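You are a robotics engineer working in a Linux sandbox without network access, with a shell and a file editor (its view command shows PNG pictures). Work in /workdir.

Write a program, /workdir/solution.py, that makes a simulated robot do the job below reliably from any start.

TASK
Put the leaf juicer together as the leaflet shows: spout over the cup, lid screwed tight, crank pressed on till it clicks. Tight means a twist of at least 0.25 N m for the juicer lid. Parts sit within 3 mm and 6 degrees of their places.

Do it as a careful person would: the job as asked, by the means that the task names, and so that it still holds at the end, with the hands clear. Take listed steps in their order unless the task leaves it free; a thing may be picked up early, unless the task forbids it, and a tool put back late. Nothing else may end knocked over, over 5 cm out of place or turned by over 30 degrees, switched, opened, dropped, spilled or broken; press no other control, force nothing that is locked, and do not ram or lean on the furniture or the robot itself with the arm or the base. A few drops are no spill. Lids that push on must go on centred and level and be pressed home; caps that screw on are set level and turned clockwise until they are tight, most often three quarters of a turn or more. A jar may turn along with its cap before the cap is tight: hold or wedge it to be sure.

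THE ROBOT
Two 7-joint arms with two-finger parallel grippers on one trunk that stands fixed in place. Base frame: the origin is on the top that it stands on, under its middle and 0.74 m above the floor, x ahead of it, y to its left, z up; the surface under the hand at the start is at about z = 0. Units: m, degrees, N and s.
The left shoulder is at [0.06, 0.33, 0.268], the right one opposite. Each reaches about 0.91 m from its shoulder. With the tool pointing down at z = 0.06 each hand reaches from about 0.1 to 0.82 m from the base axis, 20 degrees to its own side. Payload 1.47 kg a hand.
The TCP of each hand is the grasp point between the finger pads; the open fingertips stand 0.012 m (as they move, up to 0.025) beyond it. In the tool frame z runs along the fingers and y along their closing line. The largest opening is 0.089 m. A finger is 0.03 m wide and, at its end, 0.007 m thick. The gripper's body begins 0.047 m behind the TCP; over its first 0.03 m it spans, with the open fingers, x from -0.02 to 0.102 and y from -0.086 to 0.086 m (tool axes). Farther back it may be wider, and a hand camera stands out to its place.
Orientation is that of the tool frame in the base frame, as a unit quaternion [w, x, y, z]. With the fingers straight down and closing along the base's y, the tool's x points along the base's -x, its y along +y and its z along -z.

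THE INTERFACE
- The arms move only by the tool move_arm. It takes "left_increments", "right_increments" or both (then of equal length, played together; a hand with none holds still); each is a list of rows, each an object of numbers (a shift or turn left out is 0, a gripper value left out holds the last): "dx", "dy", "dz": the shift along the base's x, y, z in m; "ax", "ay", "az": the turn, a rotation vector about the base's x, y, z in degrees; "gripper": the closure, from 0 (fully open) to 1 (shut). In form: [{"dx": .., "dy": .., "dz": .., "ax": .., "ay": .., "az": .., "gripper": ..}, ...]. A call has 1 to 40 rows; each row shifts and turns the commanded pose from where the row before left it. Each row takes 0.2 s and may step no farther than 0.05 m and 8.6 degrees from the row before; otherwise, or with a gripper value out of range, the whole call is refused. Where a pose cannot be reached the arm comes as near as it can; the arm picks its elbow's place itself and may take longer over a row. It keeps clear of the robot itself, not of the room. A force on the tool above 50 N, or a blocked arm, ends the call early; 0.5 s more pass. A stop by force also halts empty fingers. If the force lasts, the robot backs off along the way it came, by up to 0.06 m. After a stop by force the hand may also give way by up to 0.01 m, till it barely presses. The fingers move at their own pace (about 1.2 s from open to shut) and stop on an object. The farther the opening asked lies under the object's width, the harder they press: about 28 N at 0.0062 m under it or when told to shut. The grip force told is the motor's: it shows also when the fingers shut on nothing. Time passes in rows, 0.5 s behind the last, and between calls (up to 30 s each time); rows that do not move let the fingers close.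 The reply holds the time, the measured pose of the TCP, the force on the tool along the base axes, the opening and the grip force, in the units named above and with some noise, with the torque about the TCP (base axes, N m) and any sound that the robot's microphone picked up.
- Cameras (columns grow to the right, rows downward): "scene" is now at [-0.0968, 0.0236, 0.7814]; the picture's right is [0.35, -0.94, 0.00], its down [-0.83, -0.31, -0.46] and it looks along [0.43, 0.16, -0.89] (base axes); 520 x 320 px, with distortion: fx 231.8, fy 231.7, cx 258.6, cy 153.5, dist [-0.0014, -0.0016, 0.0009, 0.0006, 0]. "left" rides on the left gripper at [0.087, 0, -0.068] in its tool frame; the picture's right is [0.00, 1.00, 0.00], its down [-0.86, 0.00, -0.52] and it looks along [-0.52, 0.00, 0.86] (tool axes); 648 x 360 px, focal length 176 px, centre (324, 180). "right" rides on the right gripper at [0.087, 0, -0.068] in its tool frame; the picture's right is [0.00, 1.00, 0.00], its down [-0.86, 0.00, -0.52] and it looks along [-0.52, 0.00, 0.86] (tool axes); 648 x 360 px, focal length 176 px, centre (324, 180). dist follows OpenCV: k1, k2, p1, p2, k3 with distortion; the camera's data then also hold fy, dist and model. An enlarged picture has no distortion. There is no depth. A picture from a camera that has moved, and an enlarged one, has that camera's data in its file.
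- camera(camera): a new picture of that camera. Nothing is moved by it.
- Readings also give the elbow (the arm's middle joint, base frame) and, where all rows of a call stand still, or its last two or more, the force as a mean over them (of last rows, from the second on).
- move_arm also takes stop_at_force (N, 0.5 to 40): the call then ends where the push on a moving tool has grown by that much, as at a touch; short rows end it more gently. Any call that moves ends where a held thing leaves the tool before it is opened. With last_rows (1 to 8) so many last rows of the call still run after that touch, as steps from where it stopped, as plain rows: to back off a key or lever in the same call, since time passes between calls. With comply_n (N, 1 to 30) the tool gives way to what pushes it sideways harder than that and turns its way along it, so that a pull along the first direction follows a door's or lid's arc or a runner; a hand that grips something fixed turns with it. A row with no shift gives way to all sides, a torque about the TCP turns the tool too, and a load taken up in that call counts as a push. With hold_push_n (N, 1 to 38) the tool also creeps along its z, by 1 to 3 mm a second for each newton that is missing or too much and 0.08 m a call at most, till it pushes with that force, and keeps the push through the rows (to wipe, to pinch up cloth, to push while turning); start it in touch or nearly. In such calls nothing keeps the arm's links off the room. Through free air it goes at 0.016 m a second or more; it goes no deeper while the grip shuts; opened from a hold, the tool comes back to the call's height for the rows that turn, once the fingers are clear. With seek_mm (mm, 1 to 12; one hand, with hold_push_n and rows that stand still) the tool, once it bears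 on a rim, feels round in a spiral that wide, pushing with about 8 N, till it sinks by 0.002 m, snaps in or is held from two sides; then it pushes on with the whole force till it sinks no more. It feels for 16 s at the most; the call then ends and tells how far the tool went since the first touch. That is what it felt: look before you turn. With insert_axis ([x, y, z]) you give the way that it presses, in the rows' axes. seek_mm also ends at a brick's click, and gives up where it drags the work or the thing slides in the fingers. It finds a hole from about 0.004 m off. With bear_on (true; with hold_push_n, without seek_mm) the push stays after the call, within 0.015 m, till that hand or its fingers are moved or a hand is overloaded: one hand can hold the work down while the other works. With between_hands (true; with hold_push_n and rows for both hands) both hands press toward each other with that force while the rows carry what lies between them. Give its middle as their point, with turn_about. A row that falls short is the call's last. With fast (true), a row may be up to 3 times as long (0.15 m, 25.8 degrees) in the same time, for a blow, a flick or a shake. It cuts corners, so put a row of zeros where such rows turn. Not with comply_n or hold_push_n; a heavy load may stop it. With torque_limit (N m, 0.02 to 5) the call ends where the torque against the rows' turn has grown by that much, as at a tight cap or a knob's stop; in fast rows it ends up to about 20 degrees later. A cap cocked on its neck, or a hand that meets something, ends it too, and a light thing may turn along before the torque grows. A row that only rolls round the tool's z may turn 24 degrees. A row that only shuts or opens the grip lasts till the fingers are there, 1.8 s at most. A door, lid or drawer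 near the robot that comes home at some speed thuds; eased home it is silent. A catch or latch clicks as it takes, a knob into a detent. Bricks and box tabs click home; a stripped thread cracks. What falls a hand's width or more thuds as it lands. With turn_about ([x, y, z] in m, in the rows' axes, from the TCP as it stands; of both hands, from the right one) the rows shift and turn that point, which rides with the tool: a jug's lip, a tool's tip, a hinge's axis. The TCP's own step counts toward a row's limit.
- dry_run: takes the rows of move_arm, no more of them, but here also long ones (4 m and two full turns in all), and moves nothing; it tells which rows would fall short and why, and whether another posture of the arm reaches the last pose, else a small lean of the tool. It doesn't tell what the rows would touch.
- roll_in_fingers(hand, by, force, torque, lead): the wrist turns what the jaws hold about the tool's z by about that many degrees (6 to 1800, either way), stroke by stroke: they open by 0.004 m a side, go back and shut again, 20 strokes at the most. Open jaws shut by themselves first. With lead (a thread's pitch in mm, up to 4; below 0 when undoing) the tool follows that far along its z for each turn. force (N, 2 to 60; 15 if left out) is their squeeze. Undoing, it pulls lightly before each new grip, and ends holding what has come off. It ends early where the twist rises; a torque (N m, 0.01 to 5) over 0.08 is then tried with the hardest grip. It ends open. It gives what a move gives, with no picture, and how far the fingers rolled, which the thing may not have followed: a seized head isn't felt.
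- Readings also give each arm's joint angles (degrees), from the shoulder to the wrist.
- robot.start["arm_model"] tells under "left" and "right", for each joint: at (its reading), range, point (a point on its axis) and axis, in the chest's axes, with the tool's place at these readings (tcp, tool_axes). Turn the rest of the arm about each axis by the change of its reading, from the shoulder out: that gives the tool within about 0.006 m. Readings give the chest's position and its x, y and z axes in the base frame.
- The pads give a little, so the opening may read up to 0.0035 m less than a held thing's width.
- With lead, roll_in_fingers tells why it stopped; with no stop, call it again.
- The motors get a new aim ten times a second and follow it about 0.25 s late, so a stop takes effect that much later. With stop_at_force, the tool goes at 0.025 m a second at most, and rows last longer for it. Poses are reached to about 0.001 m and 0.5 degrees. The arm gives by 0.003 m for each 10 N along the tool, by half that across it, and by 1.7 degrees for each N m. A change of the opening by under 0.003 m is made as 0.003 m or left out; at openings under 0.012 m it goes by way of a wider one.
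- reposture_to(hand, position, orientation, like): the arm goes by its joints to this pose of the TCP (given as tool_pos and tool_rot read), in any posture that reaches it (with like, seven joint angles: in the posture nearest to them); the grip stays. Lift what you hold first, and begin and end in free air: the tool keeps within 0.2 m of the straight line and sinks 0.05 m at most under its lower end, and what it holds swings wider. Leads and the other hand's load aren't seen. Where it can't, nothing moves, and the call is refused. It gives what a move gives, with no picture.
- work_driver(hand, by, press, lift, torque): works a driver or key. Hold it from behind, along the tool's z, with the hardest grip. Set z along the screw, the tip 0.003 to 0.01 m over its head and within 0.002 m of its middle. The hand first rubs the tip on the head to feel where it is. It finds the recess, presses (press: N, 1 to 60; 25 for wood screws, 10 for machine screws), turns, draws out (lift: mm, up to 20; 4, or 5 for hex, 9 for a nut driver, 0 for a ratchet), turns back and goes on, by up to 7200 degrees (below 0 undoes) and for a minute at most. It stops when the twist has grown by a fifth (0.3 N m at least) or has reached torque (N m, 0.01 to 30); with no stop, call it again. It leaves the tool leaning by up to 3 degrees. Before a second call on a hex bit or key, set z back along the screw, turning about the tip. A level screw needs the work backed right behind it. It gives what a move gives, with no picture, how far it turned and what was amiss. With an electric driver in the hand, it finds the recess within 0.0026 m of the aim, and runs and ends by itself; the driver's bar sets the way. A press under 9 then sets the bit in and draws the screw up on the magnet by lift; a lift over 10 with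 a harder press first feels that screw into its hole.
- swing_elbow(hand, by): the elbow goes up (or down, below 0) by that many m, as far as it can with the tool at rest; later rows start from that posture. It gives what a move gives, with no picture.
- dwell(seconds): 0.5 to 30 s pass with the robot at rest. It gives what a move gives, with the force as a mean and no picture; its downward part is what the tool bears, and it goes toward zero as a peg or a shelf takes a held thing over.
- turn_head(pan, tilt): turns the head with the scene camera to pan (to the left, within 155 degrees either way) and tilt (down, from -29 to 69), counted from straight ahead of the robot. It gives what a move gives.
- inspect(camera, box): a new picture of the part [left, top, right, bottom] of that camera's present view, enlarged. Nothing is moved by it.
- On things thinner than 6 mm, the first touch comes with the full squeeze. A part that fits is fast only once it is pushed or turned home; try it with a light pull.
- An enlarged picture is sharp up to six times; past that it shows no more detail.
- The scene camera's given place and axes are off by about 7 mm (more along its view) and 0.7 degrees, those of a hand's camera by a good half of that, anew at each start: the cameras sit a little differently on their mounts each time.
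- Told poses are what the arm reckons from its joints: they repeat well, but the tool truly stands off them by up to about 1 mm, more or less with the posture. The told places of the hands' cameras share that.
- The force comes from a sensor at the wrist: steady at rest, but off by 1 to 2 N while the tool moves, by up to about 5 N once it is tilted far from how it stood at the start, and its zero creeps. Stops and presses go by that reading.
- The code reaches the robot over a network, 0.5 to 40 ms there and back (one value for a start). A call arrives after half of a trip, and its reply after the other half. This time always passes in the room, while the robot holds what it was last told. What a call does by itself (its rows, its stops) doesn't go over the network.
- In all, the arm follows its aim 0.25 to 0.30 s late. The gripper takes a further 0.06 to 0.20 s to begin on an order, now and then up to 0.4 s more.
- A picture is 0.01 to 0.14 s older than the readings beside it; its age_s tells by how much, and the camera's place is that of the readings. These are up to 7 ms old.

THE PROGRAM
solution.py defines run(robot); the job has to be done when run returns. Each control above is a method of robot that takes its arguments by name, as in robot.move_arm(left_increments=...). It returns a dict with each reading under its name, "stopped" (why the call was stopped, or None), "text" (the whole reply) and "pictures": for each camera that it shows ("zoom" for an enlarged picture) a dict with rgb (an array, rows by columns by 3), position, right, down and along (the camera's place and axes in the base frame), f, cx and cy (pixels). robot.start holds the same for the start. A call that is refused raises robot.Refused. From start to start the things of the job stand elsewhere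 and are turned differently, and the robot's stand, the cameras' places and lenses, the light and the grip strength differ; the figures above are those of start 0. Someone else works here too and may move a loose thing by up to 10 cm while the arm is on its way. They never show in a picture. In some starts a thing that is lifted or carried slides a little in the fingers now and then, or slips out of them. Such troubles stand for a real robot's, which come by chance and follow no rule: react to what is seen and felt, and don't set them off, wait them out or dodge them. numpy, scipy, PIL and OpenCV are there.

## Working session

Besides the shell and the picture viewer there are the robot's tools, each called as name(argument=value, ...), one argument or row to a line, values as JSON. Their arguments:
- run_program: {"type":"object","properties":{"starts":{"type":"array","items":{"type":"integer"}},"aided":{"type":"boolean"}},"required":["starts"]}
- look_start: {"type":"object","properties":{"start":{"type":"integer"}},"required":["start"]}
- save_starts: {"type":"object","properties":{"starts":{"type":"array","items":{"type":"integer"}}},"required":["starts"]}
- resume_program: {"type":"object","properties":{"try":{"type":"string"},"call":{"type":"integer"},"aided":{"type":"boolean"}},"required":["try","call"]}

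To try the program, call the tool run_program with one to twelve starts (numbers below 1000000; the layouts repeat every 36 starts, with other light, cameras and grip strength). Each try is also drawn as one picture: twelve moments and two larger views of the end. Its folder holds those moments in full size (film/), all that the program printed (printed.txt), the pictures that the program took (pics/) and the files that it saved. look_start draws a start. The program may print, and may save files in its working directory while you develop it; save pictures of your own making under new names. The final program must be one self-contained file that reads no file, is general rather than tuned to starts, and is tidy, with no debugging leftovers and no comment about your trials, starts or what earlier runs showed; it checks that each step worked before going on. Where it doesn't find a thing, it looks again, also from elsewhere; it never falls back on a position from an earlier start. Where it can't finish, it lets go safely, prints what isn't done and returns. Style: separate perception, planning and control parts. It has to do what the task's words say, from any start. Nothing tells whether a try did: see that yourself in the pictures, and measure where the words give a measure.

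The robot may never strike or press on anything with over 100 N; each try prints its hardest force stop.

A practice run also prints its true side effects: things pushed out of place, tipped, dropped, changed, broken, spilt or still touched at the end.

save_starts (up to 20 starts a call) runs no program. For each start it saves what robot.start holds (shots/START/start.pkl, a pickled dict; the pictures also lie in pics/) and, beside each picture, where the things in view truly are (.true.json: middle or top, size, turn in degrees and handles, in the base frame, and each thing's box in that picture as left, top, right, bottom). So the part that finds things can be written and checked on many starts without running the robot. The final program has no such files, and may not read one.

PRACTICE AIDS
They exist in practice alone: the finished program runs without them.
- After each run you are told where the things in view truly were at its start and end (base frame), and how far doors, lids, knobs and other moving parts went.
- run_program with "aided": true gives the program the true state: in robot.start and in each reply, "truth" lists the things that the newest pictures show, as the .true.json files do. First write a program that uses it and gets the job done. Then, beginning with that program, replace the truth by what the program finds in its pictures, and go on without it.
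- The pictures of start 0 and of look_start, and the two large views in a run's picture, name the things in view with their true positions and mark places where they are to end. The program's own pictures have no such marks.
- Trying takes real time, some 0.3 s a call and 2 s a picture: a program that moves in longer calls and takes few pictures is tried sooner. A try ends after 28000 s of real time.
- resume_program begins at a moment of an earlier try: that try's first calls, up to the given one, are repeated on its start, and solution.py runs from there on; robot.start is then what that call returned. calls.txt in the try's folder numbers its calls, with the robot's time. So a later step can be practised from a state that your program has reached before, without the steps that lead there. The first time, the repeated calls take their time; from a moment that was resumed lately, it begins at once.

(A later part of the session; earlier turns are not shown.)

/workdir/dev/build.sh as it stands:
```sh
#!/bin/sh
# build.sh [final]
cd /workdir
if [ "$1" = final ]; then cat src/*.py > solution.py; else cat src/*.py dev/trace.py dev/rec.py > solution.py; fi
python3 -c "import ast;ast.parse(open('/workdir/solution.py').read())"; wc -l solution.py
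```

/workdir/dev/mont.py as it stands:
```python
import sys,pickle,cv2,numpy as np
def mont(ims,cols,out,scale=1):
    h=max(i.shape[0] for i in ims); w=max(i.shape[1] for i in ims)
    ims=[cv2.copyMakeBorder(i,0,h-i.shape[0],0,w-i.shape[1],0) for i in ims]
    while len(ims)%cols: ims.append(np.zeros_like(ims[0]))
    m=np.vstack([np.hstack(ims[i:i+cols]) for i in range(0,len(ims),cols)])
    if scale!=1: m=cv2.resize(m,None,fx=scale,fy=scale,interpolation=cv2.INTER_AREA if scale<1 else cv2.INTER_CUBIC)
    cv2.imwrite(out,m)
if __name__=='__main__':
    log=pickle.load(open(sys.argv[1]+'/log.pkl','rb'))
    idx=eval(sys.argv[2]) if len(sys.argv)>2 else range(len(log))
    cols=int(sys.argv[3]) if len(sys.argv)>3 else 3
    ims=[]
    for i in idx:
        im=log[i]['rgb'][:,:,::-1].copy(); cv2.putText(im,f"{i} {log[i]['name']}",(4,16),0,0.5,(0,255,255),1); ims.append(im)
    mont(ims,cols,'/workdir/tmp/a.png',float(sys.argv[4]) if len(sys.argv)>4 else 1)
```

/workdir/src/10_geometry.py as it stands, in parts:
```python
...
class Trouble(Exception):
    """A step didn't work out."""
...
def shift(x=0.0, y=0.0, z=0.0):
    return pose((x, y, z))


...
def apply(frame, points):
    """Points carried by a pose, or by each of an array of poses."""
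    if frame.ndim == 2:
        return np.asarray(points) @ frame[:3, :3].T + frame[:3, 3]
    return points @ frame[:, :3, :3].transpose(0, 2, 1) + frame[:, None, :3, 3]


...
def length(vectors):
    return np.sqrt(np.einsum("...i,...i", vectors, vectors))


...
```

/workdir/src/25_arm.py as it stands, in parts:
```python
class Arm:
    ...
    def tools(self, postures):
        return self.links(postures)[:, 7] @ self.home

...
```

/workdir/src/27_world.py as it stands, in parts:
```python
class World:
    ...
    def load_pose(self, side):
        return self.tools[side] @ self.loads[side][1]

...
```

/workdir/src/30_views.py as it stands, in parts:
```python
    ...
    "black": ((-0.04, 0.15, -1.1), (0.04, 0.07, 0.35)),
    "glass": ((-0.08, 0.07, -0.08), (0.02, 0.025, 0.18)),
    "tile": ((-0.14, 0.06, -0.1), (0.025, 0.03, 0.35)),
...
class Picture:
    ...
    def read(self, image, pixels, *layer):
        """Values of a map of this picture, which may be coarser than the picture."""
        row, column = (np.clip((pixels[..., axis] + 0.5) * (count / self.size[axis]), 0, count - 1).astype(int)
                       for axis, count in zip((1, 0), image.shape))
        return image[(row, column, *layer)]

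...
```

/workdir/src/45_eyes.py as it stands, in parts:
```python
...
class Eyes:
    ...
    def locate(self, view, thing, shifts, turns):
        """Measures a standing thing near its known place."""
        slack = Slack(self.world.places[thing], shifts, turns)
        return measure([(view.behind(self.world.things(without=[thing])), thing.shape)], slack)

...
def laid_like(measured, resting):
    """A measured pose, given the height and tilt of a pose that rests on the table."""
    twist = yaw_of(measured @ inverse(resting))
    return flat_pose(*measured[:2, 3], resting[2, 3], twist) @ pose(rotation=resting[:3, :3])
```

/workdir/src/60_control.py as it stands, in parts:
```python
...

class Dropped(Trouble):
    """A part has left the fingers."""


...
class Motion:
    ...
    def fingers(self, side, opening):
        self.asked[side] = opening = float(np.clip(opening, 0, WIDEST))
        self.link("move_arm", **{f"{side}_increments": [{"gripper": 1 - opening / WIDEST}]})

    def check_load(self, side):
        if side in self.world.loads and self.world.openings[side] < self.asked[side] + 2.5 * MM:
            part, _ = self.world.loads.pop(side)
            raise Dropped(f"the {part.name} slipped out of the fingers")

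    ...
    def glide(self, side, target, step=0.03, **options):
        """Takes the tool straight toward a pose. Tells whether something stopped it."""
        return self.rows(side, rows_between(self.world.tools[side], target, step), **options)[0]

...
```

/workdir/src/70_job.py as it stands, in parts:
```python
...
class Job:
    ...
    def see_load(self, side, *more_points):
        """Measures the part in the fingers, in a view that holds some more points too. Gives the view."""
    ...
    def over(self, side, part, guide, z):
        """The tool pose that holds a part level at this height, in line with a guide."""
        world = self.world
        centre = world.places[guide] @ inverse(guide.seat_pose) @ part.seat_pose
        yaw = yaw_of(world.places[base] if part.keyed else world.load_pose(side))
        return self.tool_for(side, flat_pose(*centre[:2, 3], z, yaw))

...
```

```bash
cd /workdir && cat src/70_job.py; cat dev/lib.py dev/trace.py dev/rec.py
```

```text
# ======================================================================================
# The job
# ======================================================================================

STANDOFF = 0.005       # gap at which a part is lined up over what it goes into
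LID_TORQUE = 0.4       # N m
LID_TIGHT_Z = 0.136
CRANK_HOME_Z = 0.19


class Job:
    def __init__(self, robot):
        self.world = World(robot.start)
        self.link = Link(robot, self.world)
        self.eyes = Eyes(self.link, self.world, robot.start)
        self.airspace = Airspace(self.world)
        self.planner = Planner(self.world, self.airspace)
        self.motion = Motion(self.link, self.world, self.airspace)
        self.gauged = set()     # the hands that have had a close look at the base

    # ---- getting to know the place ----

    def calibrate(self):
        for side in SIDES:
            sights = []
            for opening in (WIDEST, 0.027, 0.06):
                self.motion.fingers(side, opening)
                sights.append(self.eyes.see_fingers(side))
                if len(sights) > 1 and self.eyes.calibrate(side, sights):
                    break
            else:
                raise Trouble(f"the {side} camera doesn't make out its fingers")
            self.motion.fingers(side, WIDEST)

    def look_round(self):
        """Finds the table, the leaflet, the base and as many of the parts as can be seen."""
        world, eyes = self.world, self.eyes
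        views = []
        for pan in (0, -115, 115):
            self.link("turn_head", pan=pan, tilt=62)
            views.append(eyes.look("scene"))
        if None in views:
            raise Trouble("the table wasn't found")
        world.table = find_table(views)
        self.link("turn_head", pan=float(np.clip(np.degrees(np.arctan2(*(world.table[1::-1, 3] + (0, 0.15)))), -60, 60)),
                  tilt=62)
        present = {camera: view for camera in ("scene", *SIDES) if (view := eyes.look(camera))}
        views += present.values()
        eyes.find_leaflet(views)
        if leaflet not in world.places:
            back = apply(world.table, grid(np.arange(-0.5, 0.51, 0.05), [0.15, 0.2, 0.25], [0.1]))
            for side, view in self.tour(back, np.ones(len(back)), lambda: leaflet in world.places):
                views.append(view)
                eyes.find_leaflet(views)
            present = {camera: view for camera in ("scene", *SIDES) if (view := eyes.look(camera))}
        if leaflet not in world.places:
            raise Trouble("the leaflet wasn't found")
        for camera, view in present.items():
            eyes.examine(camera, view, (base, *SEARCH_ORDER))
        self.seek([base, *PARTS], seen=present.values(), rounds=5)
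        self.seek([base])
        if base not in world.places:
            raise Trouble("the base wasn't found")

    def seek(self, things, seen=(), around=None, any_rest=False, rounds=8):
        """Looks over the table from more and more places until these things are found."""
        world = self.world
        points = world.table_points(0.04, 0.04, 0.025)
        points = points[room_at(points, world.things() + world.stands()) > 0.015]
        interest = np.ones(len(points))
        if around is not None:
            interest += 20 * (np.linalg.norm(points[:, :2] - around[:2], axis=1) < 0.15)
        for view in seen:
            interest *= np.where(self.covered_by(view, points), 0.2, 1)
        for side, view in self.tour(points, interest, lambda: all(thing in world.places for thing in things), rounds):
            self.eyes.examine(side, view, (base, *SEARCH_ORDER), any_rest)

    def tour(self, points, interest, enough, rounds=8):
        """Views of the hands' cameras, each from where most is to be seen that is still of interest."""
        lookouts = None
        for _ in range(rounds):
            if enough():
                return
            lookouts = lookouts or self.airspace.lookouts(points)
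            merits = [sight @ interest / (8 + effort(posture - self.world.postures[side]))
                      for side, posture, sight in lookouts]
            side, posture, sight = lookouts.pop(int(np.argmax(merits)))
            try:
                self.motion.fingers(side, WIDEST)
                self.motion.travel(side, [posture])
            except Trouble:
                interest *= np.where(sight, 0.8, 1)
                continue
            view = self.eyes.look(side)
            if view:
                interest *= np.where(self.covered_by(view, points), 0.15, np.where(sight, 0.6, 1))
                yield side, view

    def covered_by(self, view, points):
        rest_of_view = view.behind(self.world.things())
        corners = points + 0.02 * np.r_[np.eye(3), -np.eye(3)][:, None]
        return rest_of_view.sees(view.project(corners)).all(0) & (view.pixel_size(points) < 4.5 * MM)

    # ---- taking a part up and setting it down ----

    def approach(self, part):
        """Brings a hand over a part, going after it if it has been moved. Gives the move to make."""
        world, looked = self.world, None
        for _ in range(10):
            if part not in world.places:
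                raise Trouble(f"the {part.name} isn't where it was")
            move = self.planner.next_move(part)
            side, above = move.side, shift(z=move.pick.lift) @ move.pick.tool
            there = distance(world.tools[side], above) < 0.03 and angle_between(world.tools[side], above) < 20
            self.motion.fingers(side, WIDEST)
            try:
                self.motion.travel(side, move.pick.postures, move.drop.postures)
            except NoWay:
                self.planner.spoilt.append((side, move.pick.tool))
                continue
            if there and looked == side:
                return move
            self.eyes.recheck(side, part)
            looked = side
        raise Trouble(f"no hand came to rest over the {part.name}")

    def pick(self, move):
        world, motion, part, side, grip = self.world, self.motion, move.part, move.side, move.grip
        motion.fingers(side, (grip.width + grip.spare) * MM)
        tool = move.pick.tool
        lowest = apply(tool, gripper(round(grip.width + grip.spare)).skin)[:, 2].min()
        clear = apply(world.places[part], part.shape.skin)[:, 2].max() + 0.012 - lowest
        motion.reach(side, shift(z=move.pick.lift) @ tool)
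        motion.reach(side, shift(z=max(clear, LOW_THINGS + 0.01 - lowest)) @ tool)
        if motion.lower(side, shift(z=clear) @ tool, gentle=0):
            raise Trouble(f"the hand met something over the {part.name}")
        view = self.eyes.close_up(side, apply(world.places[part], part.shape.skin), 0.012)
        fit = self.eyes.locate(view, part, (2, 2, 0.7), (0.3, 0.3, 2))
        if fit.agreement < 0.3:
            raise Trouble(f"the {part.name} isn't under the hand")
        world.places[part] = laid_like(fit.frame, world.places[part])
        tool = world.places[part] @ move.hold
        motion.reach(side, shift(z=clear) @ tool)
        motion.lower(side, tool)
        if distance(world.tools[side], tool) > 3 * MM:
            raise Trouble(f"the fingers didn't get round the {part.name}")
        motion.fingers(side, (grip.width - 10) * MM)
        if not -4.5 < world.openings[side] / MM - grip.width < 3:
            raise Trouble(f"the fingers didn't close on the {part.name}")
        grasp = inverse(world.tools[side]) @ world.places.pop(part)
        world.loads[side] = (part, shift(y=inverse(move.hold)[1, 3] - grasp[1, 3]) @ grasp)
        motion.rise(side, tool[2, 3] + move.pick.lift)
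        self.see_load(side)

    def see_load(self, side, *more_points):
        """Measures the part in the fingers, in a view that holds some more points too. Gives the view."""
        part = self.world.loads[side][0]
        points = np.vstack([apply(self.world.load_pose(side), part.shape.skin), *more_points])
        view = self.eyes.close_up(side, points, 0.008)
        self.motion.check_load(side)
        if not self.eyes.locate_load(side, view):
            raise Trouble(f"the {part.name} doesn't sit in the fingers as it should")
        return view

    def tool_for(self, side, place):
        """The tool pose that brings the part in the fingers to this pose."""
        return place @ inverse(self.world.loads[side][1])

    def release(self, move):
        side = move.side
        self.world.places[move.part] = self.world.load_pose(side)
        del self.world.loads[side]
        self.motion.fingers(side, (move.grip.width + min(move.grip.spare, 12)) * MM)

    def withdraw(self, move):
        self.motion.rise(move.side, move.drop.tool[2, 3] + move.drop.lift)

    def set_down(self, move):
        side = move.side
        self.see_load(side)
        tool = self.tool_for(side, move.target)
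        self.motion.reach(side, shift(z=LOW_THINGS + 0.01) @ tool)
        self.motion.lower(side, shift(z=-3 * MM) @ tool, gentle=0.008)
        if self.world.tools[side][2, 3] - tool[2, 3] > 5 * MM:
            raise Trouble(f"something is in the way of the {move.part.name}")
        self.release(move)
        self.world.places[move.part] = move.target
        self.withdraw(move)

    # ---- fitting a part ----

    def gauge_base(self, side):
        """Measures the base with this hand's camera, once; what is already on it goes along."""
        world = self.world
        if side not in self.gauged:
            before = world.places[base]
            view = self.eyes.close_up(side, apply(before, BASE.skin), 0.025)
            fit = self.eyes.locate(view, base, (2, 2, 0.7) if self.gauged else (8, 8, 0.7), (0.2, 0.2, 2))
            if fit.agreement < 0.3:
                raise Trouble("the base isn't seen where it should be")
            change = laid_like(fit.frame, before) @ inverse(before)
            for thing in (base, *world.fitted):
                world.places[thing] = change @ world.places[thing]
            self.gauged.add(side)

    def over(self, side, part, guide, z):
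        """The tool pose that holds a part level at this height, in line with a guide."""
        world = self.world
        centre = world.places[guide] @ inverse(guide.seat_pose) @ part.seat_pose
        yaw = yaw_of(world.places[base] if part.keyed else world.load_pose(side))
        return self.tool_for(side, flat_pose(*centre[:2, 3], z, yaw))

    def line_up(self, side, part, guide, z):
        """Brings a part in line with a guide, measuring both in the same picture."""
        world = self.world
        self.motion.lower(side, self.over(side, part, guide, z), gentle=0)
        for _ in range(3):
            rim = apply(world.places[guide], guide.shape.skin)
            view = self.see_load(side, rim[np.linalg.norm(rim - world.load_pose(side)[:3, 3], axis=1) < 0.06])
            fit = self.eyes.locate(view, guide, (1.2, 1.2, 0.5), (0.2, 0.2, 1))
            if fit.agreement < 0.25:
                raise Trouble(f"the {guide.name} isn't seen where it should be")
            world.places[guide] = laid_like(fit.frame, world.places[guide])
            before, target = world.tools[side], self.over(side, part, guide, z)
            self.motion.glide(side, target, 0.002, stop_at_force=6)
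            if np.linalg.norm((target - before)[:2, 3]) < 1.2 * MM and angle_between(before, target) < 1.5:
                return

    def slide_in(self, side, part, guide, entry, bottom, last):
        """Lowers a part past the height at which it meets a guide, down to another."""
        enough = entry - max(1.8 * MM, 0.3 * (entry - bottom)) if last else bottom + MM
        for attempt in range(3):
            self.line_up(side, part, guide, entry + STANDOFF)
            touched = self.motion.lower(side, self.over(side, part, guide, bottom - 4 * MM * last), gentle=0.01 * last)
            if touched and self.world.load_pose(side)[2, 3] > enough and attempt:
                self.motion.press(side, 8, seek_mm=3)
                self.motion.lower(side, shift(z=bottom - 4 * MM * last - self.world.load_pose(side)[2, 3])
                                  @ self.world.tools[side], gentle=0.01)
            if self.world.load_pose(side)[2, 3] <= enough:
                return
            self.motion.rise(side, self.over(side, part, guide, entry + STANDOFF)[2, 3])
        raise Trouble(f"the {part.name} doesn't go onto the {guide.name}")

    def fit_in(self, move):
        world, side, part = self.world, move.side, move.part
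        self.gauge_base(side)
        self.see_load(side)
        guide, entry = part.guides[0]
        self.motion.reach(side, self.over(side, part, guide, world.load_pose(side)[2, 3]))
        bottoms = [entry * MM + STANDOFF for _, entry in part.guides[1:]] + [part.seat[1] * MM]
        for (guide, entry), bottom in zip(part.guides, bottoms):
            self.slide_in(side, part, guide, entry * MM, bottom, bottom == bottoms[-1])
        if part is lid:
            self.screw_on(move)
        elif part is crank:
            self.click_on(move)
        else:
            self.release(move)
        self.withdraw(move)
        self.inspect(side, part)

    def screw_on(self, move):
        world, side = self.world, move.side
        self.motion.press(side, 5)
        self.release(move)
        for _ in range(3):
            reply = self.link("roll_in_fingers", hand=side, by=1080, force=25, torque=LID_TORQUE, lead=4)
            if "torque asked" in reply["text"]:
                break
        else:
            raise Trouble("the lid doesn't get tight")
        world.places[lid] = shift(z=LID_TIGHT_Z - world.places[lid][2, 3]) @ world.places[lid]
        self.motion.fingers(side, (move.grip.width + 14) * MM)

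    def click_on(self, move):
        world, motion, side = self.world, self.motion, move.side
        clicked = "snap" in motion.press(side, 26)
        self.release(move)
        for force in (30, 38):
            if clicked:
                break
            hub = world.places[crank]
            tool = hub @ Grip(0, (0, 0, 20.6)).hold(yaw_of(inverse(hub) @ world.tools[side] @ TOOL_DOWN))
            motion.rise(side, tool[2, 3] + 0.008)
            motion.fingers(side, 0)
            motion.lower(side, shift(z=-4 * MM) @ tool)
            clicked = "snap" in motion.press(side, force, rows=15)
        if not clicked:
            raise Trouble("the crank didn't click")
        world.places[crank] = shift(z=CRANK_HOME_Z - world.places[crank][2, 3]) @ world.places[crank]

    def inspect(self, side, part):
        """Checks in a picture that a part sits in its place."""
        world = self.world
        seat = world.places[base] @ part.seat_pose
        seat[2, 3] = {lid: LID_TIGHT_Z, crank: CRANK_HOME_Z}.get(part, seat[2, 3])
        world.places[part] = flat_pose(*seat[:3, 3], yaw_of(world.places[part]))
        self.motion.fingers(side, WIDEST)
        view = self.eyes.close_up(side, apply(world.places[part], part.shape.skin), 0.02)
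        fit = self.eyes.locate(view, part, (0.7, 0.7, 0.5), (0.5, 0.5, 2))
        loose = self.eyes.locate(view, part, (2, 2, 3), (4, 4, 2))
        if max(fit.agreement, loose.agreement) < 0.25:
            del world.places[part]
            raise Trouble(f"the {part.name} isn't in the juicer")
        if loose.agreement > 1.3 * fit.agreement:
            fit = loose
        if distance(fit.frame, seat) > 3.5 * MM or tilt_of(fit.frame) > 5:
            world.places[part] = fit.frame
            raise Trouble(f"the {part.name} sits askew")
        world.places[part] = laid_like(fit.frame, world.places[part])
        world.fitted.append(part)

    # ---- the steps, and what to do when one goes wrong ----

    def add(self, part):
        """Gets one part into the juicer, trying again after trouble."""
        world, failures, last_seen, upset = self.world, 0, None, False
        while part not in world.fitted:
            move = None
            try:
                if part not in world.places:
                    self.seek([part], around=last_seen, any_rest=upset)
                if part not in world.places:
                    upset = True
                    raise Trouble(f"the {part.name} wasn't found")
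                last_seen = world.places[part][:3, 3]
                move = self.approach(part)
                self.pick(move)
                self.motion.travel(move.side, move.drop.postures)
                (self.fit_in if move.seats else self.set_down)(move)
            except Trouble as trouble:
                print(f"Trouble: {trouble}.")
                failures += 1
                if move:
                    last_seen, upset = world.tools[move.side][:3, 3], True
                    if not isinstance(trouble, Dropped):
                        self.planner.spoilt.append((move.side, (move.pick if part in world.places else move.drop).tool))
                    self.recover(move)
                if failures == 6:
                    raise

    def recover(self, move):
        """Leaves the hand of a failed move empty and high up."""
        world, side, part = self.world, move.side, move.part
        if side not in world.loads:
            self.motion.fingers(side, min(WIDEST, max(world.openings[side], move.grip.width * MM) + 0.012))
        near = min((move.pick, move.drop), key=lambda site: distance(site.tool, world.tools[side]))
        self.motion.rise(side, near.tool[2, 3] + near.lift)
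        if side in world.loads:
            back = dataclasses.replace(move, drop=move.pick, target=move.pick.tool @ inverse(move.hold))
            self.motion.travel(side, back.drop.postures)
            self.set_down(back)

    def stand_clear(self):
        """Takes both hands away from the juicer."""
        world = self.world
        for side in SIDES:
            if base in world.places and distance(world.tools[side], world.places[base] @ shift(z=0.2)) < 0.2:
                self.motion.rise(side, 0.36)


def run(robot):
    job = Job(robot)
    try:
        job.calibrate()
        job.look_round()
        for part in PARTS:
            job.add(part)
        print("The juicer is put together.")
    except Trouble as trouble:
        left_over = ", ".join(part.name for part in PARTS if part not in job.world.fitted)
        print(f"Giving up: {trouble}. Not fitted: {left_over}.")
    job.stand_clear()
import os; os.environ["OPENBLAS_NUM_THREADS"]="1"
import sys,pickle,glob,json,os,time
for _f in sorted(glob.glob('/workdir/src/*.py')): exec(compile(open(_f).read(),_f,'exec'))
sys.path.insert(0,'/workdir/dev')
from mont import mont
np.set_printoptions(precision=2,suppress=True,linewidth=170)
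def shot(s):
    st=pickle.load(open(f'/workdir/shots/{s}/start.pkl','rb')); tr={}
    for f in glob.glob(f'/workdir/shots/{s}/**/*.true.json',recursive=True):
        for t in json.load(open(f))['things']: tr[t['name']]=t
    return st,tr
def rec(d):
    out=[]; f=open(glob.glob(f'/workdir/runs/{d}')[0]+'/rec.pkl','rb')
    while True:
        try: n,kw,r=pickle.load(f)
        except EOFError: return out
        if isinstance(r,dict):
            for p in r['pictures'].values(): p['rgb']=cv2.imdecode(np.frombuffer(p['rgb'],np.uint8),1)
        out.append((n,kw,r))
def toolpose(st,h): return pose(st[h+'_tool_pos'],Rotation.from_quat(st[h+'_tool_rot'],scalar_first=True).as_matrix())
def campose(p): return pose(p['position'],Rotation.from_matrix(np.column_stack([p['right'],p['down'],p['along']])).as_matrix())
def overlay(v,items,scale=2,crop=None,sp=4,hide=True):
    im=cv2.resize(v.picture.rgb.astype(np.uint8)[:,:,::-1],None,fx=scale,fy=scale,interpolation=cv2.INTER_CUBIC); al=[]
    for sh,fr in items:
        P,T=sh.visible_edges(apply(inverse(fr),v.eye),sp*v.pixel_size(fr[:3,3])); P=apply(fr,P)
        uv=(v.project(P)+0.5)*scale-0.5; al.append(uv)
        ok=v.picture.shows(uv/scale)
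        if hide: ok&=range_to(v.screens,v.eye,unit(P-v.eye))>np.linalg.norm(P-v.eye,axis=1)
        for u in uv[ok]: cv2.circle(im,(int(u[0]*16),int(u[1]*16)),12,(255,255,0),-1,cv2.LINE_AA,4)
    if crop:
        uv=np.vstack(al); lo=np.maximum(uv.min(0)-crop,0).astype(int); hi=(uv.max(0)+crop).astype(int); im=im[lo[1]:hi[1],lo[0]:hi[0]]
    return im
NAMES={'juice cup':cup,'foam sieve':sieve,'spouted bowl':bowl,'strainer basket':basket,'seal ring':ring,'juicer auger':auger,'juicer lid':lid,'juicer crank':crank,'juicer leaflet':leaflet}
CEN={cup:(0,0,26),sieve:(0,0,12),bowl:(16,0,35),basket:(0,0,30.5),ring:(0,0,5),auger:(0,0,52.5),lid:(0,0,21.5),crank:(32.5,0,21)}
def truepose(t):
    th=NAMES[t['name']]
    if th is leaflet: return flat_pose(*t['centre'][:2],0,t['yaw'])@shift(0,-0.09,0)@turn(X_AXIS,-27.8)
    return flat_pose(*t['centre'],t['yaw'])@turn(X_AXIS,t['tilt'])@pose(-np.array(CEN[th])*MM)
cv2.setNumThreads(1)

THINGS={t.name:t for t in (leaflet,base,*PARTS)}
class Fake:
    class Refused(Exception): pass
    def __init__(s,R,n=1): s.R=R; s.n=n; s.start=R[0][2]; s.stop=None
    def __getattr__(s,name):
        def call(**kw):
            if s.stop is not None and s.n>=s.stop: raise StopIteration
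            if name=='dwell' and s.R[s.n][0]!='dwell': return s.last
            c,k,r=s.R[s.n]; assert c==name,(s.n,c,name); s.n+=1
            if isinstance(r,str): raise s.Refused(r)
            return r
        return call
def job_at(R,n):
    """The job as it stood when call n was made; its next call gives that call's reply."""
    f=Fake(R,n); j=Job(f); w=j.world; st=R[n][2]['state']
    f.last=next(R[i][2] for i in range(n-1,-1,-1) if isinstance(R[i][2],dict) and 'left_tool_pos' in R[i][2]); w.read(f.last)
    w.table=st['table']; w.places.update({THINGS[k]:F for k,F in st['places'].items()}); w.fitted+=[THINGS[k] for k in st['fitted']]
    w.loads.update({h:(THINGS[k],F) for h,(k,F) in st['loads'].items()}); j.eyes.head=st['head']
    for c,d in st['lenses'].items(): vars(j.eyes.lenses[c]).update(d)
    return j
def view_at(R,n):
    j=job_at(R,n); c=R[n][1]['camera']; return j,j.eyes.view_of(c,list(R[n][2]['pictures'].values())[0])
def replay(R,stop):
    f=Fake(R); f.stop=stop; j=Job(f)
    try:
        j.calibrate(); j.look_round()
        for p in PARTS: j.add(p)
    except StopIteration: pass
    except RuntimeError: pass
    f.stop=None
    return j


# ---- development tracing ----
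import time as _t
np.set_printoptions(precision=1, suppress=True, linewidth=200)
_J = {}
def _n(): return _J.get('n', 0)
import builtins as _b
def _p(*a):
    with open('trace.txt', 'a') as f: _b.print(f'[{_n()}]', *a, file=f)
def print(*a): _p('!!', *a); _b.print(f'[{_n()}]', *a)
def _wrap(cls, name, show):
    f = getattr(cls, name)
    def g(self, *a, **k):
        t = _t.process_time(); r = f(self, *a, **k); show(self, a, k, r, _t.process_time() - t); return r
    setattr(cls, name, g)
def _fr(F): return f'{F[:3,3]*1000} yaw {yaw_of(F):.0f} tilt {tilt_of(F):.1f}'
def _count(self, a, k, r, t):
    _J['n'] = _n() + 1
    if a[0] in ('roll_in_fingers',) or 'hold_push_n' in k or (r.get('stopped') and 'as was asked' not in r['stopped']) or 'heard' in r['text']:
        _p('   reply', a[0], {x: y for x, y in k.items() if 'incr' not in x and x not in ('like', 'orientation', 'position')}, [l[:330] for l in r['text'].split('\n') if not l.startswith(('left_', 'right_', 'chest', 'head', 'clock', 'stops so far'))])
_wrap(Link, '__call__', _count)
_wrap(Eyes, 'calibrate', lambda s, a, k, r, t: _p('calib', a[0], r, twist_of(s.lenses[a[0]].correction) * 1000))
_wrap(Eyes, 'find_leaflet', lambda s, a, k, r, t: _p('leaflet', _fr(s.world.places[leaflet]) if leaflet in s.world.places else None, 'table', _fr(s.world.table)))
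_m0 = measure; _last = []
def measure(sights, slack, tries=3):
    f = _m0(sights, slack, tries); _last.append((f, slack, sights)); del _last[:-6]; return f
def _conf(s, a, k, r, t):
    fs = [(f, sg) for f, sl, sg in _last if sg[0][1] is a[1].shape]; _last.clear()
    _p('confirm', a[0], a[1].name, r, _fr(s.world.places[a[1]]) if r else a[2] * 1000, ' '.join(f'({f.agreement:.2f} {likeness(sg[0][0], sg[0][1], f.frame[None], 1)[0]:.2f} v{f.in_view:.1f})' for f, sg in fs[-3:]))
_wrap(Eyes, 'confirm', _conf)
def _dev():
    f, sl, _ = _last[-1]; d = twist_of(inverse(sl.pivot) @ f.frame @ inverse(sl.expected) @ sl.pivot)
    return f'agr {f.agreement:.2f} v{f.in_view:.1f} d {d[:3]*1000} {np.degrees(d[3:])}'
_wrap(Eyes, 'locate', lambda s, a, k, r, t: _p('  locate', a[1].name, _dev(), _fr(r.frame)))
_wrap(Eyes, 'locate_load', lambda s, a, k, r, t: _p('  load', s.world.loads[a[0]][0].name, _dev(), _fr(s.world.load_pose(a[0]))))
_wrap(Planner, 'next_move', lambda s, a, k, r, t: _p('plan', a[0].name, r.side, 'pitch', r.grip.pitch, 'seat' if r.seats else 'stage ' + _fr(r.target), f'cost {r.cost:.1f} ({r.pick.cost:.1f} {r.drop.cost:.1f}) {t:.1f}s'))
def _fol(s, a, k, r, t):
    if not a[1]: return
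    e = np.degrees(s.world.postures[a[0]] - a[1][-1]); _p('  go', a[0], len(a[1]), np.degrees(a[1][-1]).round(), 'off %.0f' % abs(e).max())
_wrap(Motion, 'follow', _fol)
def _low(s, a, k, r, t):
    if r: _p('  touched', '%.1f above target' % (1000 * (s.world.tools[a[0]][2, 3] - a[1][2, 3])), _fr(s.world.load_pose(a[0])) if a[0] in s.world.loads else '')
_wrap(Motion, 'lower', _low)


# ---- development recorder ----
import pickle as _pickle, time as _time
_job_run = run
class _Rec:
    def __init__(s, robot):
        s._r = robot; s.start = robot.start; s.Refused = robot.Refused
        s._f = open('rec.pkl', 'wb'); s._put('start', {}, robot.start)
    def _put(s, name, kw, r):
        if isinstance(r, dict):
            r = dict(r)
            j = _J.get('job')
            if j is not None and name in ('camera', 'inspect', 'reposture_to', 'move_arm'):
                w = j.world
                r['state'] = dict(table=w.table, places={t.name: F.copy() for t, F in w.places.items()}, fitted=[t.name for t in w.fitted],
                                  loads={h: (t.name, F) for h, (t, F) in w.loads.items()}, head=j.eyes.head,
                                  lenses={c: dict(vars(l)) for c, l in j.eyes.lenses.items()})
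            r['pictures'] = {c: {**p, 'rgb': cv2.imencode('.png', np.asarray(p['rgb']))[1].tobytes()} for c, p in (r.get('pictures') or {}).items()}
        _pickle.dump((name, kw, r), s._f); s._f.flush()
    def __getattr__(s, name):
        def call(**kw):
            try: r = getattr(s._r, name)(**kw)
            except s.Refused as e:
                s._put(name, kw, str(e)); print('   [refused]', name, str(e)[:300]); raise
            s._put(name, kw, r); return r
        return call
def run(robot):
    t0 = _time.process_time()
    _job_run(_Rec(robot))
    print('cpu', round(_time.process_time() - t0, 1))
_wrap(Job, '__init__', lambda s, a, k, r, t: _J.update(job=s))
```

```bash
cd /workdir && python3 - <<'E'
import re
def sub(f,a,b,n=1):
    s=open(f).read(); assert s.count(a)==n,(f,a,s.count(a)); open(f,'w').write(s.replace(a,b))
sub('src/30_views.py','"glass": ((-0.08, 0.07, -0.08), (0.02, 0.025, 0.18)),','"glass": ((-0.09, 0.078, -0.03), (0.028, 0.03, 0.22)),')
sub('src/60_control.py','''class Dropped(Trouble):
    """A part has left the fingers."""
''','''class Lost(Trouble):
    """A part has left the fingers or its place, through no fault of the plan."""
''')
sub('src/60_control.py','raise Dropped(','raise Lost(')
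sub('src/70_job.py','''            raise Trouble(f"the {part.name} isn't under the hand")''','''            del world.places[part]
            raise Lost(f"the {part.name} isn't under the hand")''')
sub('src/70_job.py','''                raise Trouble(f"the {part.name} isn't where it was")''','''                raise Lost(f"the {part.name} isn't where it was")''')
sub('src/70_job.py','''                failures += 1
''','''                failures += 0.5 if isinstance(trouble, Lost) else 1
''')
sub('src/70_job.py','isinstance(trouble, Dropped)','isinstance(trouble, Lost)')
sub('src/70_job.py','if failures == 6:','if failures >= 7:')
sub('src/70_job.py','''            rim = apply(world.places[guide], guide.shape.skin)
            view = self.see_load(side, rim[np.linalg.norm(rim - world.load_pose(side)[:3, 3], axis=1) < 0.06])
            fit = self.eyes.locate(view, guide, (1.2, 1.2, 0.5), (0.2, 0.2, 1))
            if fit.agreement < 0.25:
                raise Trouble(f"the {guide.name} isn't seen where it should be")
            world.places[guide] = laid_like(fit.frame, world.places[guide])
            before, target = world.tools[side], self.over(side, part, guide, z)
''','''            before = world.tools[side]
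            if not self.see_guide(side, guide):
                self.motion.glide(side, before @ shift(y=0.022), 0.008, stop_at_force=6)
                if not self.see_guide(side, guide):
                    raise Trouble(f"the {guide.name} isn't seen where it should be")
            target = self.over(side, part, guide, z)
''')
sub('src/70_job.py','''    def line_up(self, side, part, guide, z):
        """Brings a part in line with a guide, measuring both in the same picture."""
''','''    def see_guide(self, side, guide):
        """Measures a guide and the part over it in the same picture. Tells whether the guide was seen."""
        world = self.world
        rim = apply(world.places[guide], guide.shape.skin)
        view = self.see_load(side, rim[length(rim - world.load_pose(side)[:3, 3]) < 0.06])
        fit = self.eyes.locate(view, guide, (1.2, 1.2, 0.5), (0.2, 0.2, 1))
        if fit.agreement > 0.25:
            world.places[guide] = laid_like(fit.frame, world.places[guide])
        return fit.agreement > 0.25

    def line_up(self, side, part, guide, z):
        """Brings a part in line with a guide, looking from a step aside if the part hides it."""
''')
E
dev/build.sh; cat runs/018_start2/trace.txt | cut -c1-220 | tail -60
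```

```text
2175 solution.py
[331]   locate lid agr 0.65 v0.9 d [ 0.8  0.  -0.8] [-0.4 -0.3 -4.3] [ 292.5 -238.7  135.2] yaw 89 tilt 0.5
[331] plan crank right pitch 65 stage [428.9 -95.    0. ] yaw -120 tilt 0.0 cost 6.7 (0.4 1.2) 0.2s
[333]   go right 1 [-14.  38.   0.  66. -12.  98. -29.] off 2
[336] confirm right crank True [ 565.9 -588.6   11. ] yaw 105 tilt 90.0 (0.73 0.49 v1.0)
[336] plan crank right pitch 65 stage [428.9 -95.    0. ] yaw -120 tilt 0.0 cost 5.7 (0.4 1.2) 0.2s
[338]   go right 1 [-14.  38.   0.  65. -12.  99. -28.] off 2
[344]   locate crank agr 0.80 v1.0 d [-0.5 -0.1  0.1] [-0.  -0.2 -0.1] [ 565.4 -588.7   11.1] yaw 105 tilt 89.8
[350]   load crank agr 0.73 v0.9 d [-0.2  0.2  0.1] [-0.4  0.1  0.1] [ 565.  -589.3  190.7] yaw 105 tilt 89.9
[352]   go right 2 [   4.   27.    0.   98.   33.  111. -150.] off 2
[354]   load crank agr 0.75 v0.9 d [-0.  0.  0.] [ 0.2  0.  -0. ] [429.9 -95.  168.9] yaw -121 tilt 0.6
[356]   touched 4.2 above target [428.8 -94.9   1.3] yaw -120 tilt 0.1
[358] plan crank left pitch 0 seat cost 0.7 (0.0 0.0) 0.0s
[360]   go right 1 [ -30.   -7.    0.  103.   -0.   84. -135.] off 4
[361]   go left 1 [ 49.  19.   0.  97.  -0.  64. -71.] off 2
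[364] confirm left crank True [428.2 -95.2   0. ] yaw -120 tilt 0.0 (0.73 0.47 v0.9) (0.75 0.34 v0.9) (0.83 0.65 v1.0)
[364] plan crank left pitch 0 seat cost 0.3 (0.0 0.0) 0.0s
[366]   go left 1 [ 49.  19.   0.  97.  -0.  64. -70.] off 2
[372]   locate crank agr 0.88 v1.0 d [-0.  -0.3  0.6] [0.2 0.  0.1] [428.2 -95.4   0.6] yaw -119 tilt 0.2
[378]   load crank agr 0.89 v1.0 d [-0.1  0.2 -1.1] [ 0.1 -0.1 -0.4] [427.9 -95.2 168.4] yaw -119 tilt 0.1
[379]   go left 1 [68. 29.  0. 67. -0. 84. 23.] off 1
[381]   load crank agr 0.88 v1.0 d [ 0. -0.  0.] [-0. -0.  0.] [ 291.3 -238.7  263.6] yaw -45 tilt 0.8
[385]   load crank agr 0.90 v1.0 d [ 0. -0. -0.] [-0.  0.  0.] [ 294.1 -239.1  210.4] yaw -45 tilt 0.4
[385]   locate auger agr 0.00 v0.0 d [-0.  0.  0.] [0. 0. 0.] [ 294.  -239.5   99.5] yaw 150 tilt 0.0
[385] !! Trouble: the auger isn't seen where it should be.
[387]   go left 1 [ 49.  19.   0.  97.  -0.  64. -70.] off 2
[389]   load crank agr 0.89 v1.0 d [-0.   0.1  0. ] [-0. -0. -0.] [427.8 -94.5 168.7] yaw -119 tilt 0.8
[391]   touched 3.7 above target [428.6 -96.1   0.7] yaw -120 tilt 0.2
[393] plan crank right pitch 0 seat cost 1.3 (0.0 0.0) 0.1s
[395]   go left 1 [  30.   -7.    0.  103.   -0.   84. -135.] off 0
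[396]   go right 1 [ 33.  -4.   0. 127.  -0.  57. 152.] off 12
[399] confirm right crank True [428.2 -97.1   0. ] yaw -120 tilt 0.0 (0.89 0.18 v1.0) (0.72 0.70 v1.0) (0.41 0.29 v1.0)
[399] plan crank right pitch 0 seat cost 0.4 (0.0 0.0) 0.0s
[401]   go right 1 [ 32.  -4.   0. 127.  -0.  57. 152.] off 3
[407]   locate crank agr 0.76 v1.0 d [-0.1 -0.   0. ] [ 0.  -0.   0.2] [428.1 -97.1   0. ] yaw -120 tilt 0.0
[413]   load crank agr 0.78 v1.0 d [-0.2 -0.2 -0.4] [ 0.1 -0.  -0.2] [427.7 -97.1 167.8] yaw -120 tilt 0.1
[414]   go right 1 [ 21. -47.   0. 144.  -0.  82.  66.] off 2
[416]   load crank agr 0.77 v1.0 d [ 0.   0.2 -0.2] [ 0.2 -0.1 -0.2] [ 292.  -239.3  263.1] yaw -44 tilt 0.4
[420]   load crank agr 0.73 v1.0 d [0.1 0.  0. ] [-0.4  0.2  0.1] [ 294.5 -239.5  210.5] yaw -45 tilt 0.6
[420]   locate auger agr 0.00 v0.0 d [-0.  0.  0.] [0. 0. 0.] [ 294.  -239.5   99.5] yaw 150 tilt 0.0
[420] !! Trouble: the auger isn't seen where it should be.
[422]   go right 1 [ 32.  -4.   0. 127.  -0.  57. 152.] off 3
[424]   load crank agr 0.78 v1.0 d [-0.  -0.1  0.1] [ 0.1 -0.   0. ] [427.8 -97.7 168.4] yaw -119 tilt 0.3
[426]   touched 3.0 above target [428.4 -97.3   0. ] yaw -120 tilt 0.1
[428] plan crank right pitch 0 seat cost 2.9 (0.6 1.5) 0.0s
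[430]   go right 1 [ 32.  -5.   0. 127.  -0.  57. -28.] off 0
[433] confirm right crank True [429.4 -95.3   0. ] yaw -120 tilt 0.0 (0.76 0.68 v1.0) (0.32 0.26 v1.0) (0.51 0.22 v1.0)
[433] plan crank right pitch 0 seat cost 2.6 (0.8 1.5) 0.0s
[435]   go right 1 [ 32.  -4.   0. 127.  -0.  57. -28.] off 0
[441]   locate crank agr 0.67 v1.0 d [-0.  -0.5 -0.1] [-0.1 -0.1 -0.1] [429.4 -95.8  -0.1] yaw -120 tilt 0.1
[447]   load crank agr 0.67 v0.8 d [-0.2 -0.1  0.2] [-0.2 -0.4  0.1] [428.6 -96.  169.8] yaw -120 tilt 0.4
[448]   go right 1 [  21.  -47.    0.  144.   -0.   82. -114.] off 1
[450]   load crank agr 0.67 v0.8 d [-0.3 -0.   0.2] [-0.1 -0.   0.1] [ 291.9 -239.8  263.2] yaw -46 tilt 0.6
[454]   load crank agr 0.60 v0.8 d [-0.2 -0.   0.2] [-0.1  0.   0. ] [ 294.5 -239.7  210.4] yaw -45 tilt 0.3
[454]   locate auger agr 0.68 v0.3 d [-0.5 -0.9  0.1] [ 0. -0.  0.] [ 293.5 -240.4   99.6] yaw 150 tilt 0.0
[456]   touched 3.3 above target [ 294.  -239.9  190.8] yaw -45 tilt 0.2
[457]    reply move_arm {'hold_push_n': 26} ["right joints allow a turn about the tool's z of: [300.0, -130.0]", 'heard: snap']
[462]   locate crank agr 0.67 v1.0 d [1.5 0.2 0.2] [0.2 0.5 0.2] [ 293.2 -238.5  190.2] yaw -45 tilt 0.6
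[462]   locate crank agr 0.69 v1.0 d [1.3 0.4 0.7] [0.4 1.1 0.1] [ 293.  -238.3  190.7] yaw -45 tilt 1.1
[462] !! The juicer is put together.
[463] !! cpu 34.7
```

```bash
cd /workdir && python3 - <<'E'
def sub(f,a,b,n=1):
    s=open(f).read(); assert s.count(a)==n,(f,a,s.count(a)); open(f,'w').write(s.replace(a,b))
sub('src/70_job.py','''            if not self.see_guide(side, guide):
                self.motion.glide''','''            if not self.see_guide(side, guide) and guide is part.guides[0][0]:
                self.motion.glide''')
E
dev/build.sh
```

```text
2175 solution.py
```

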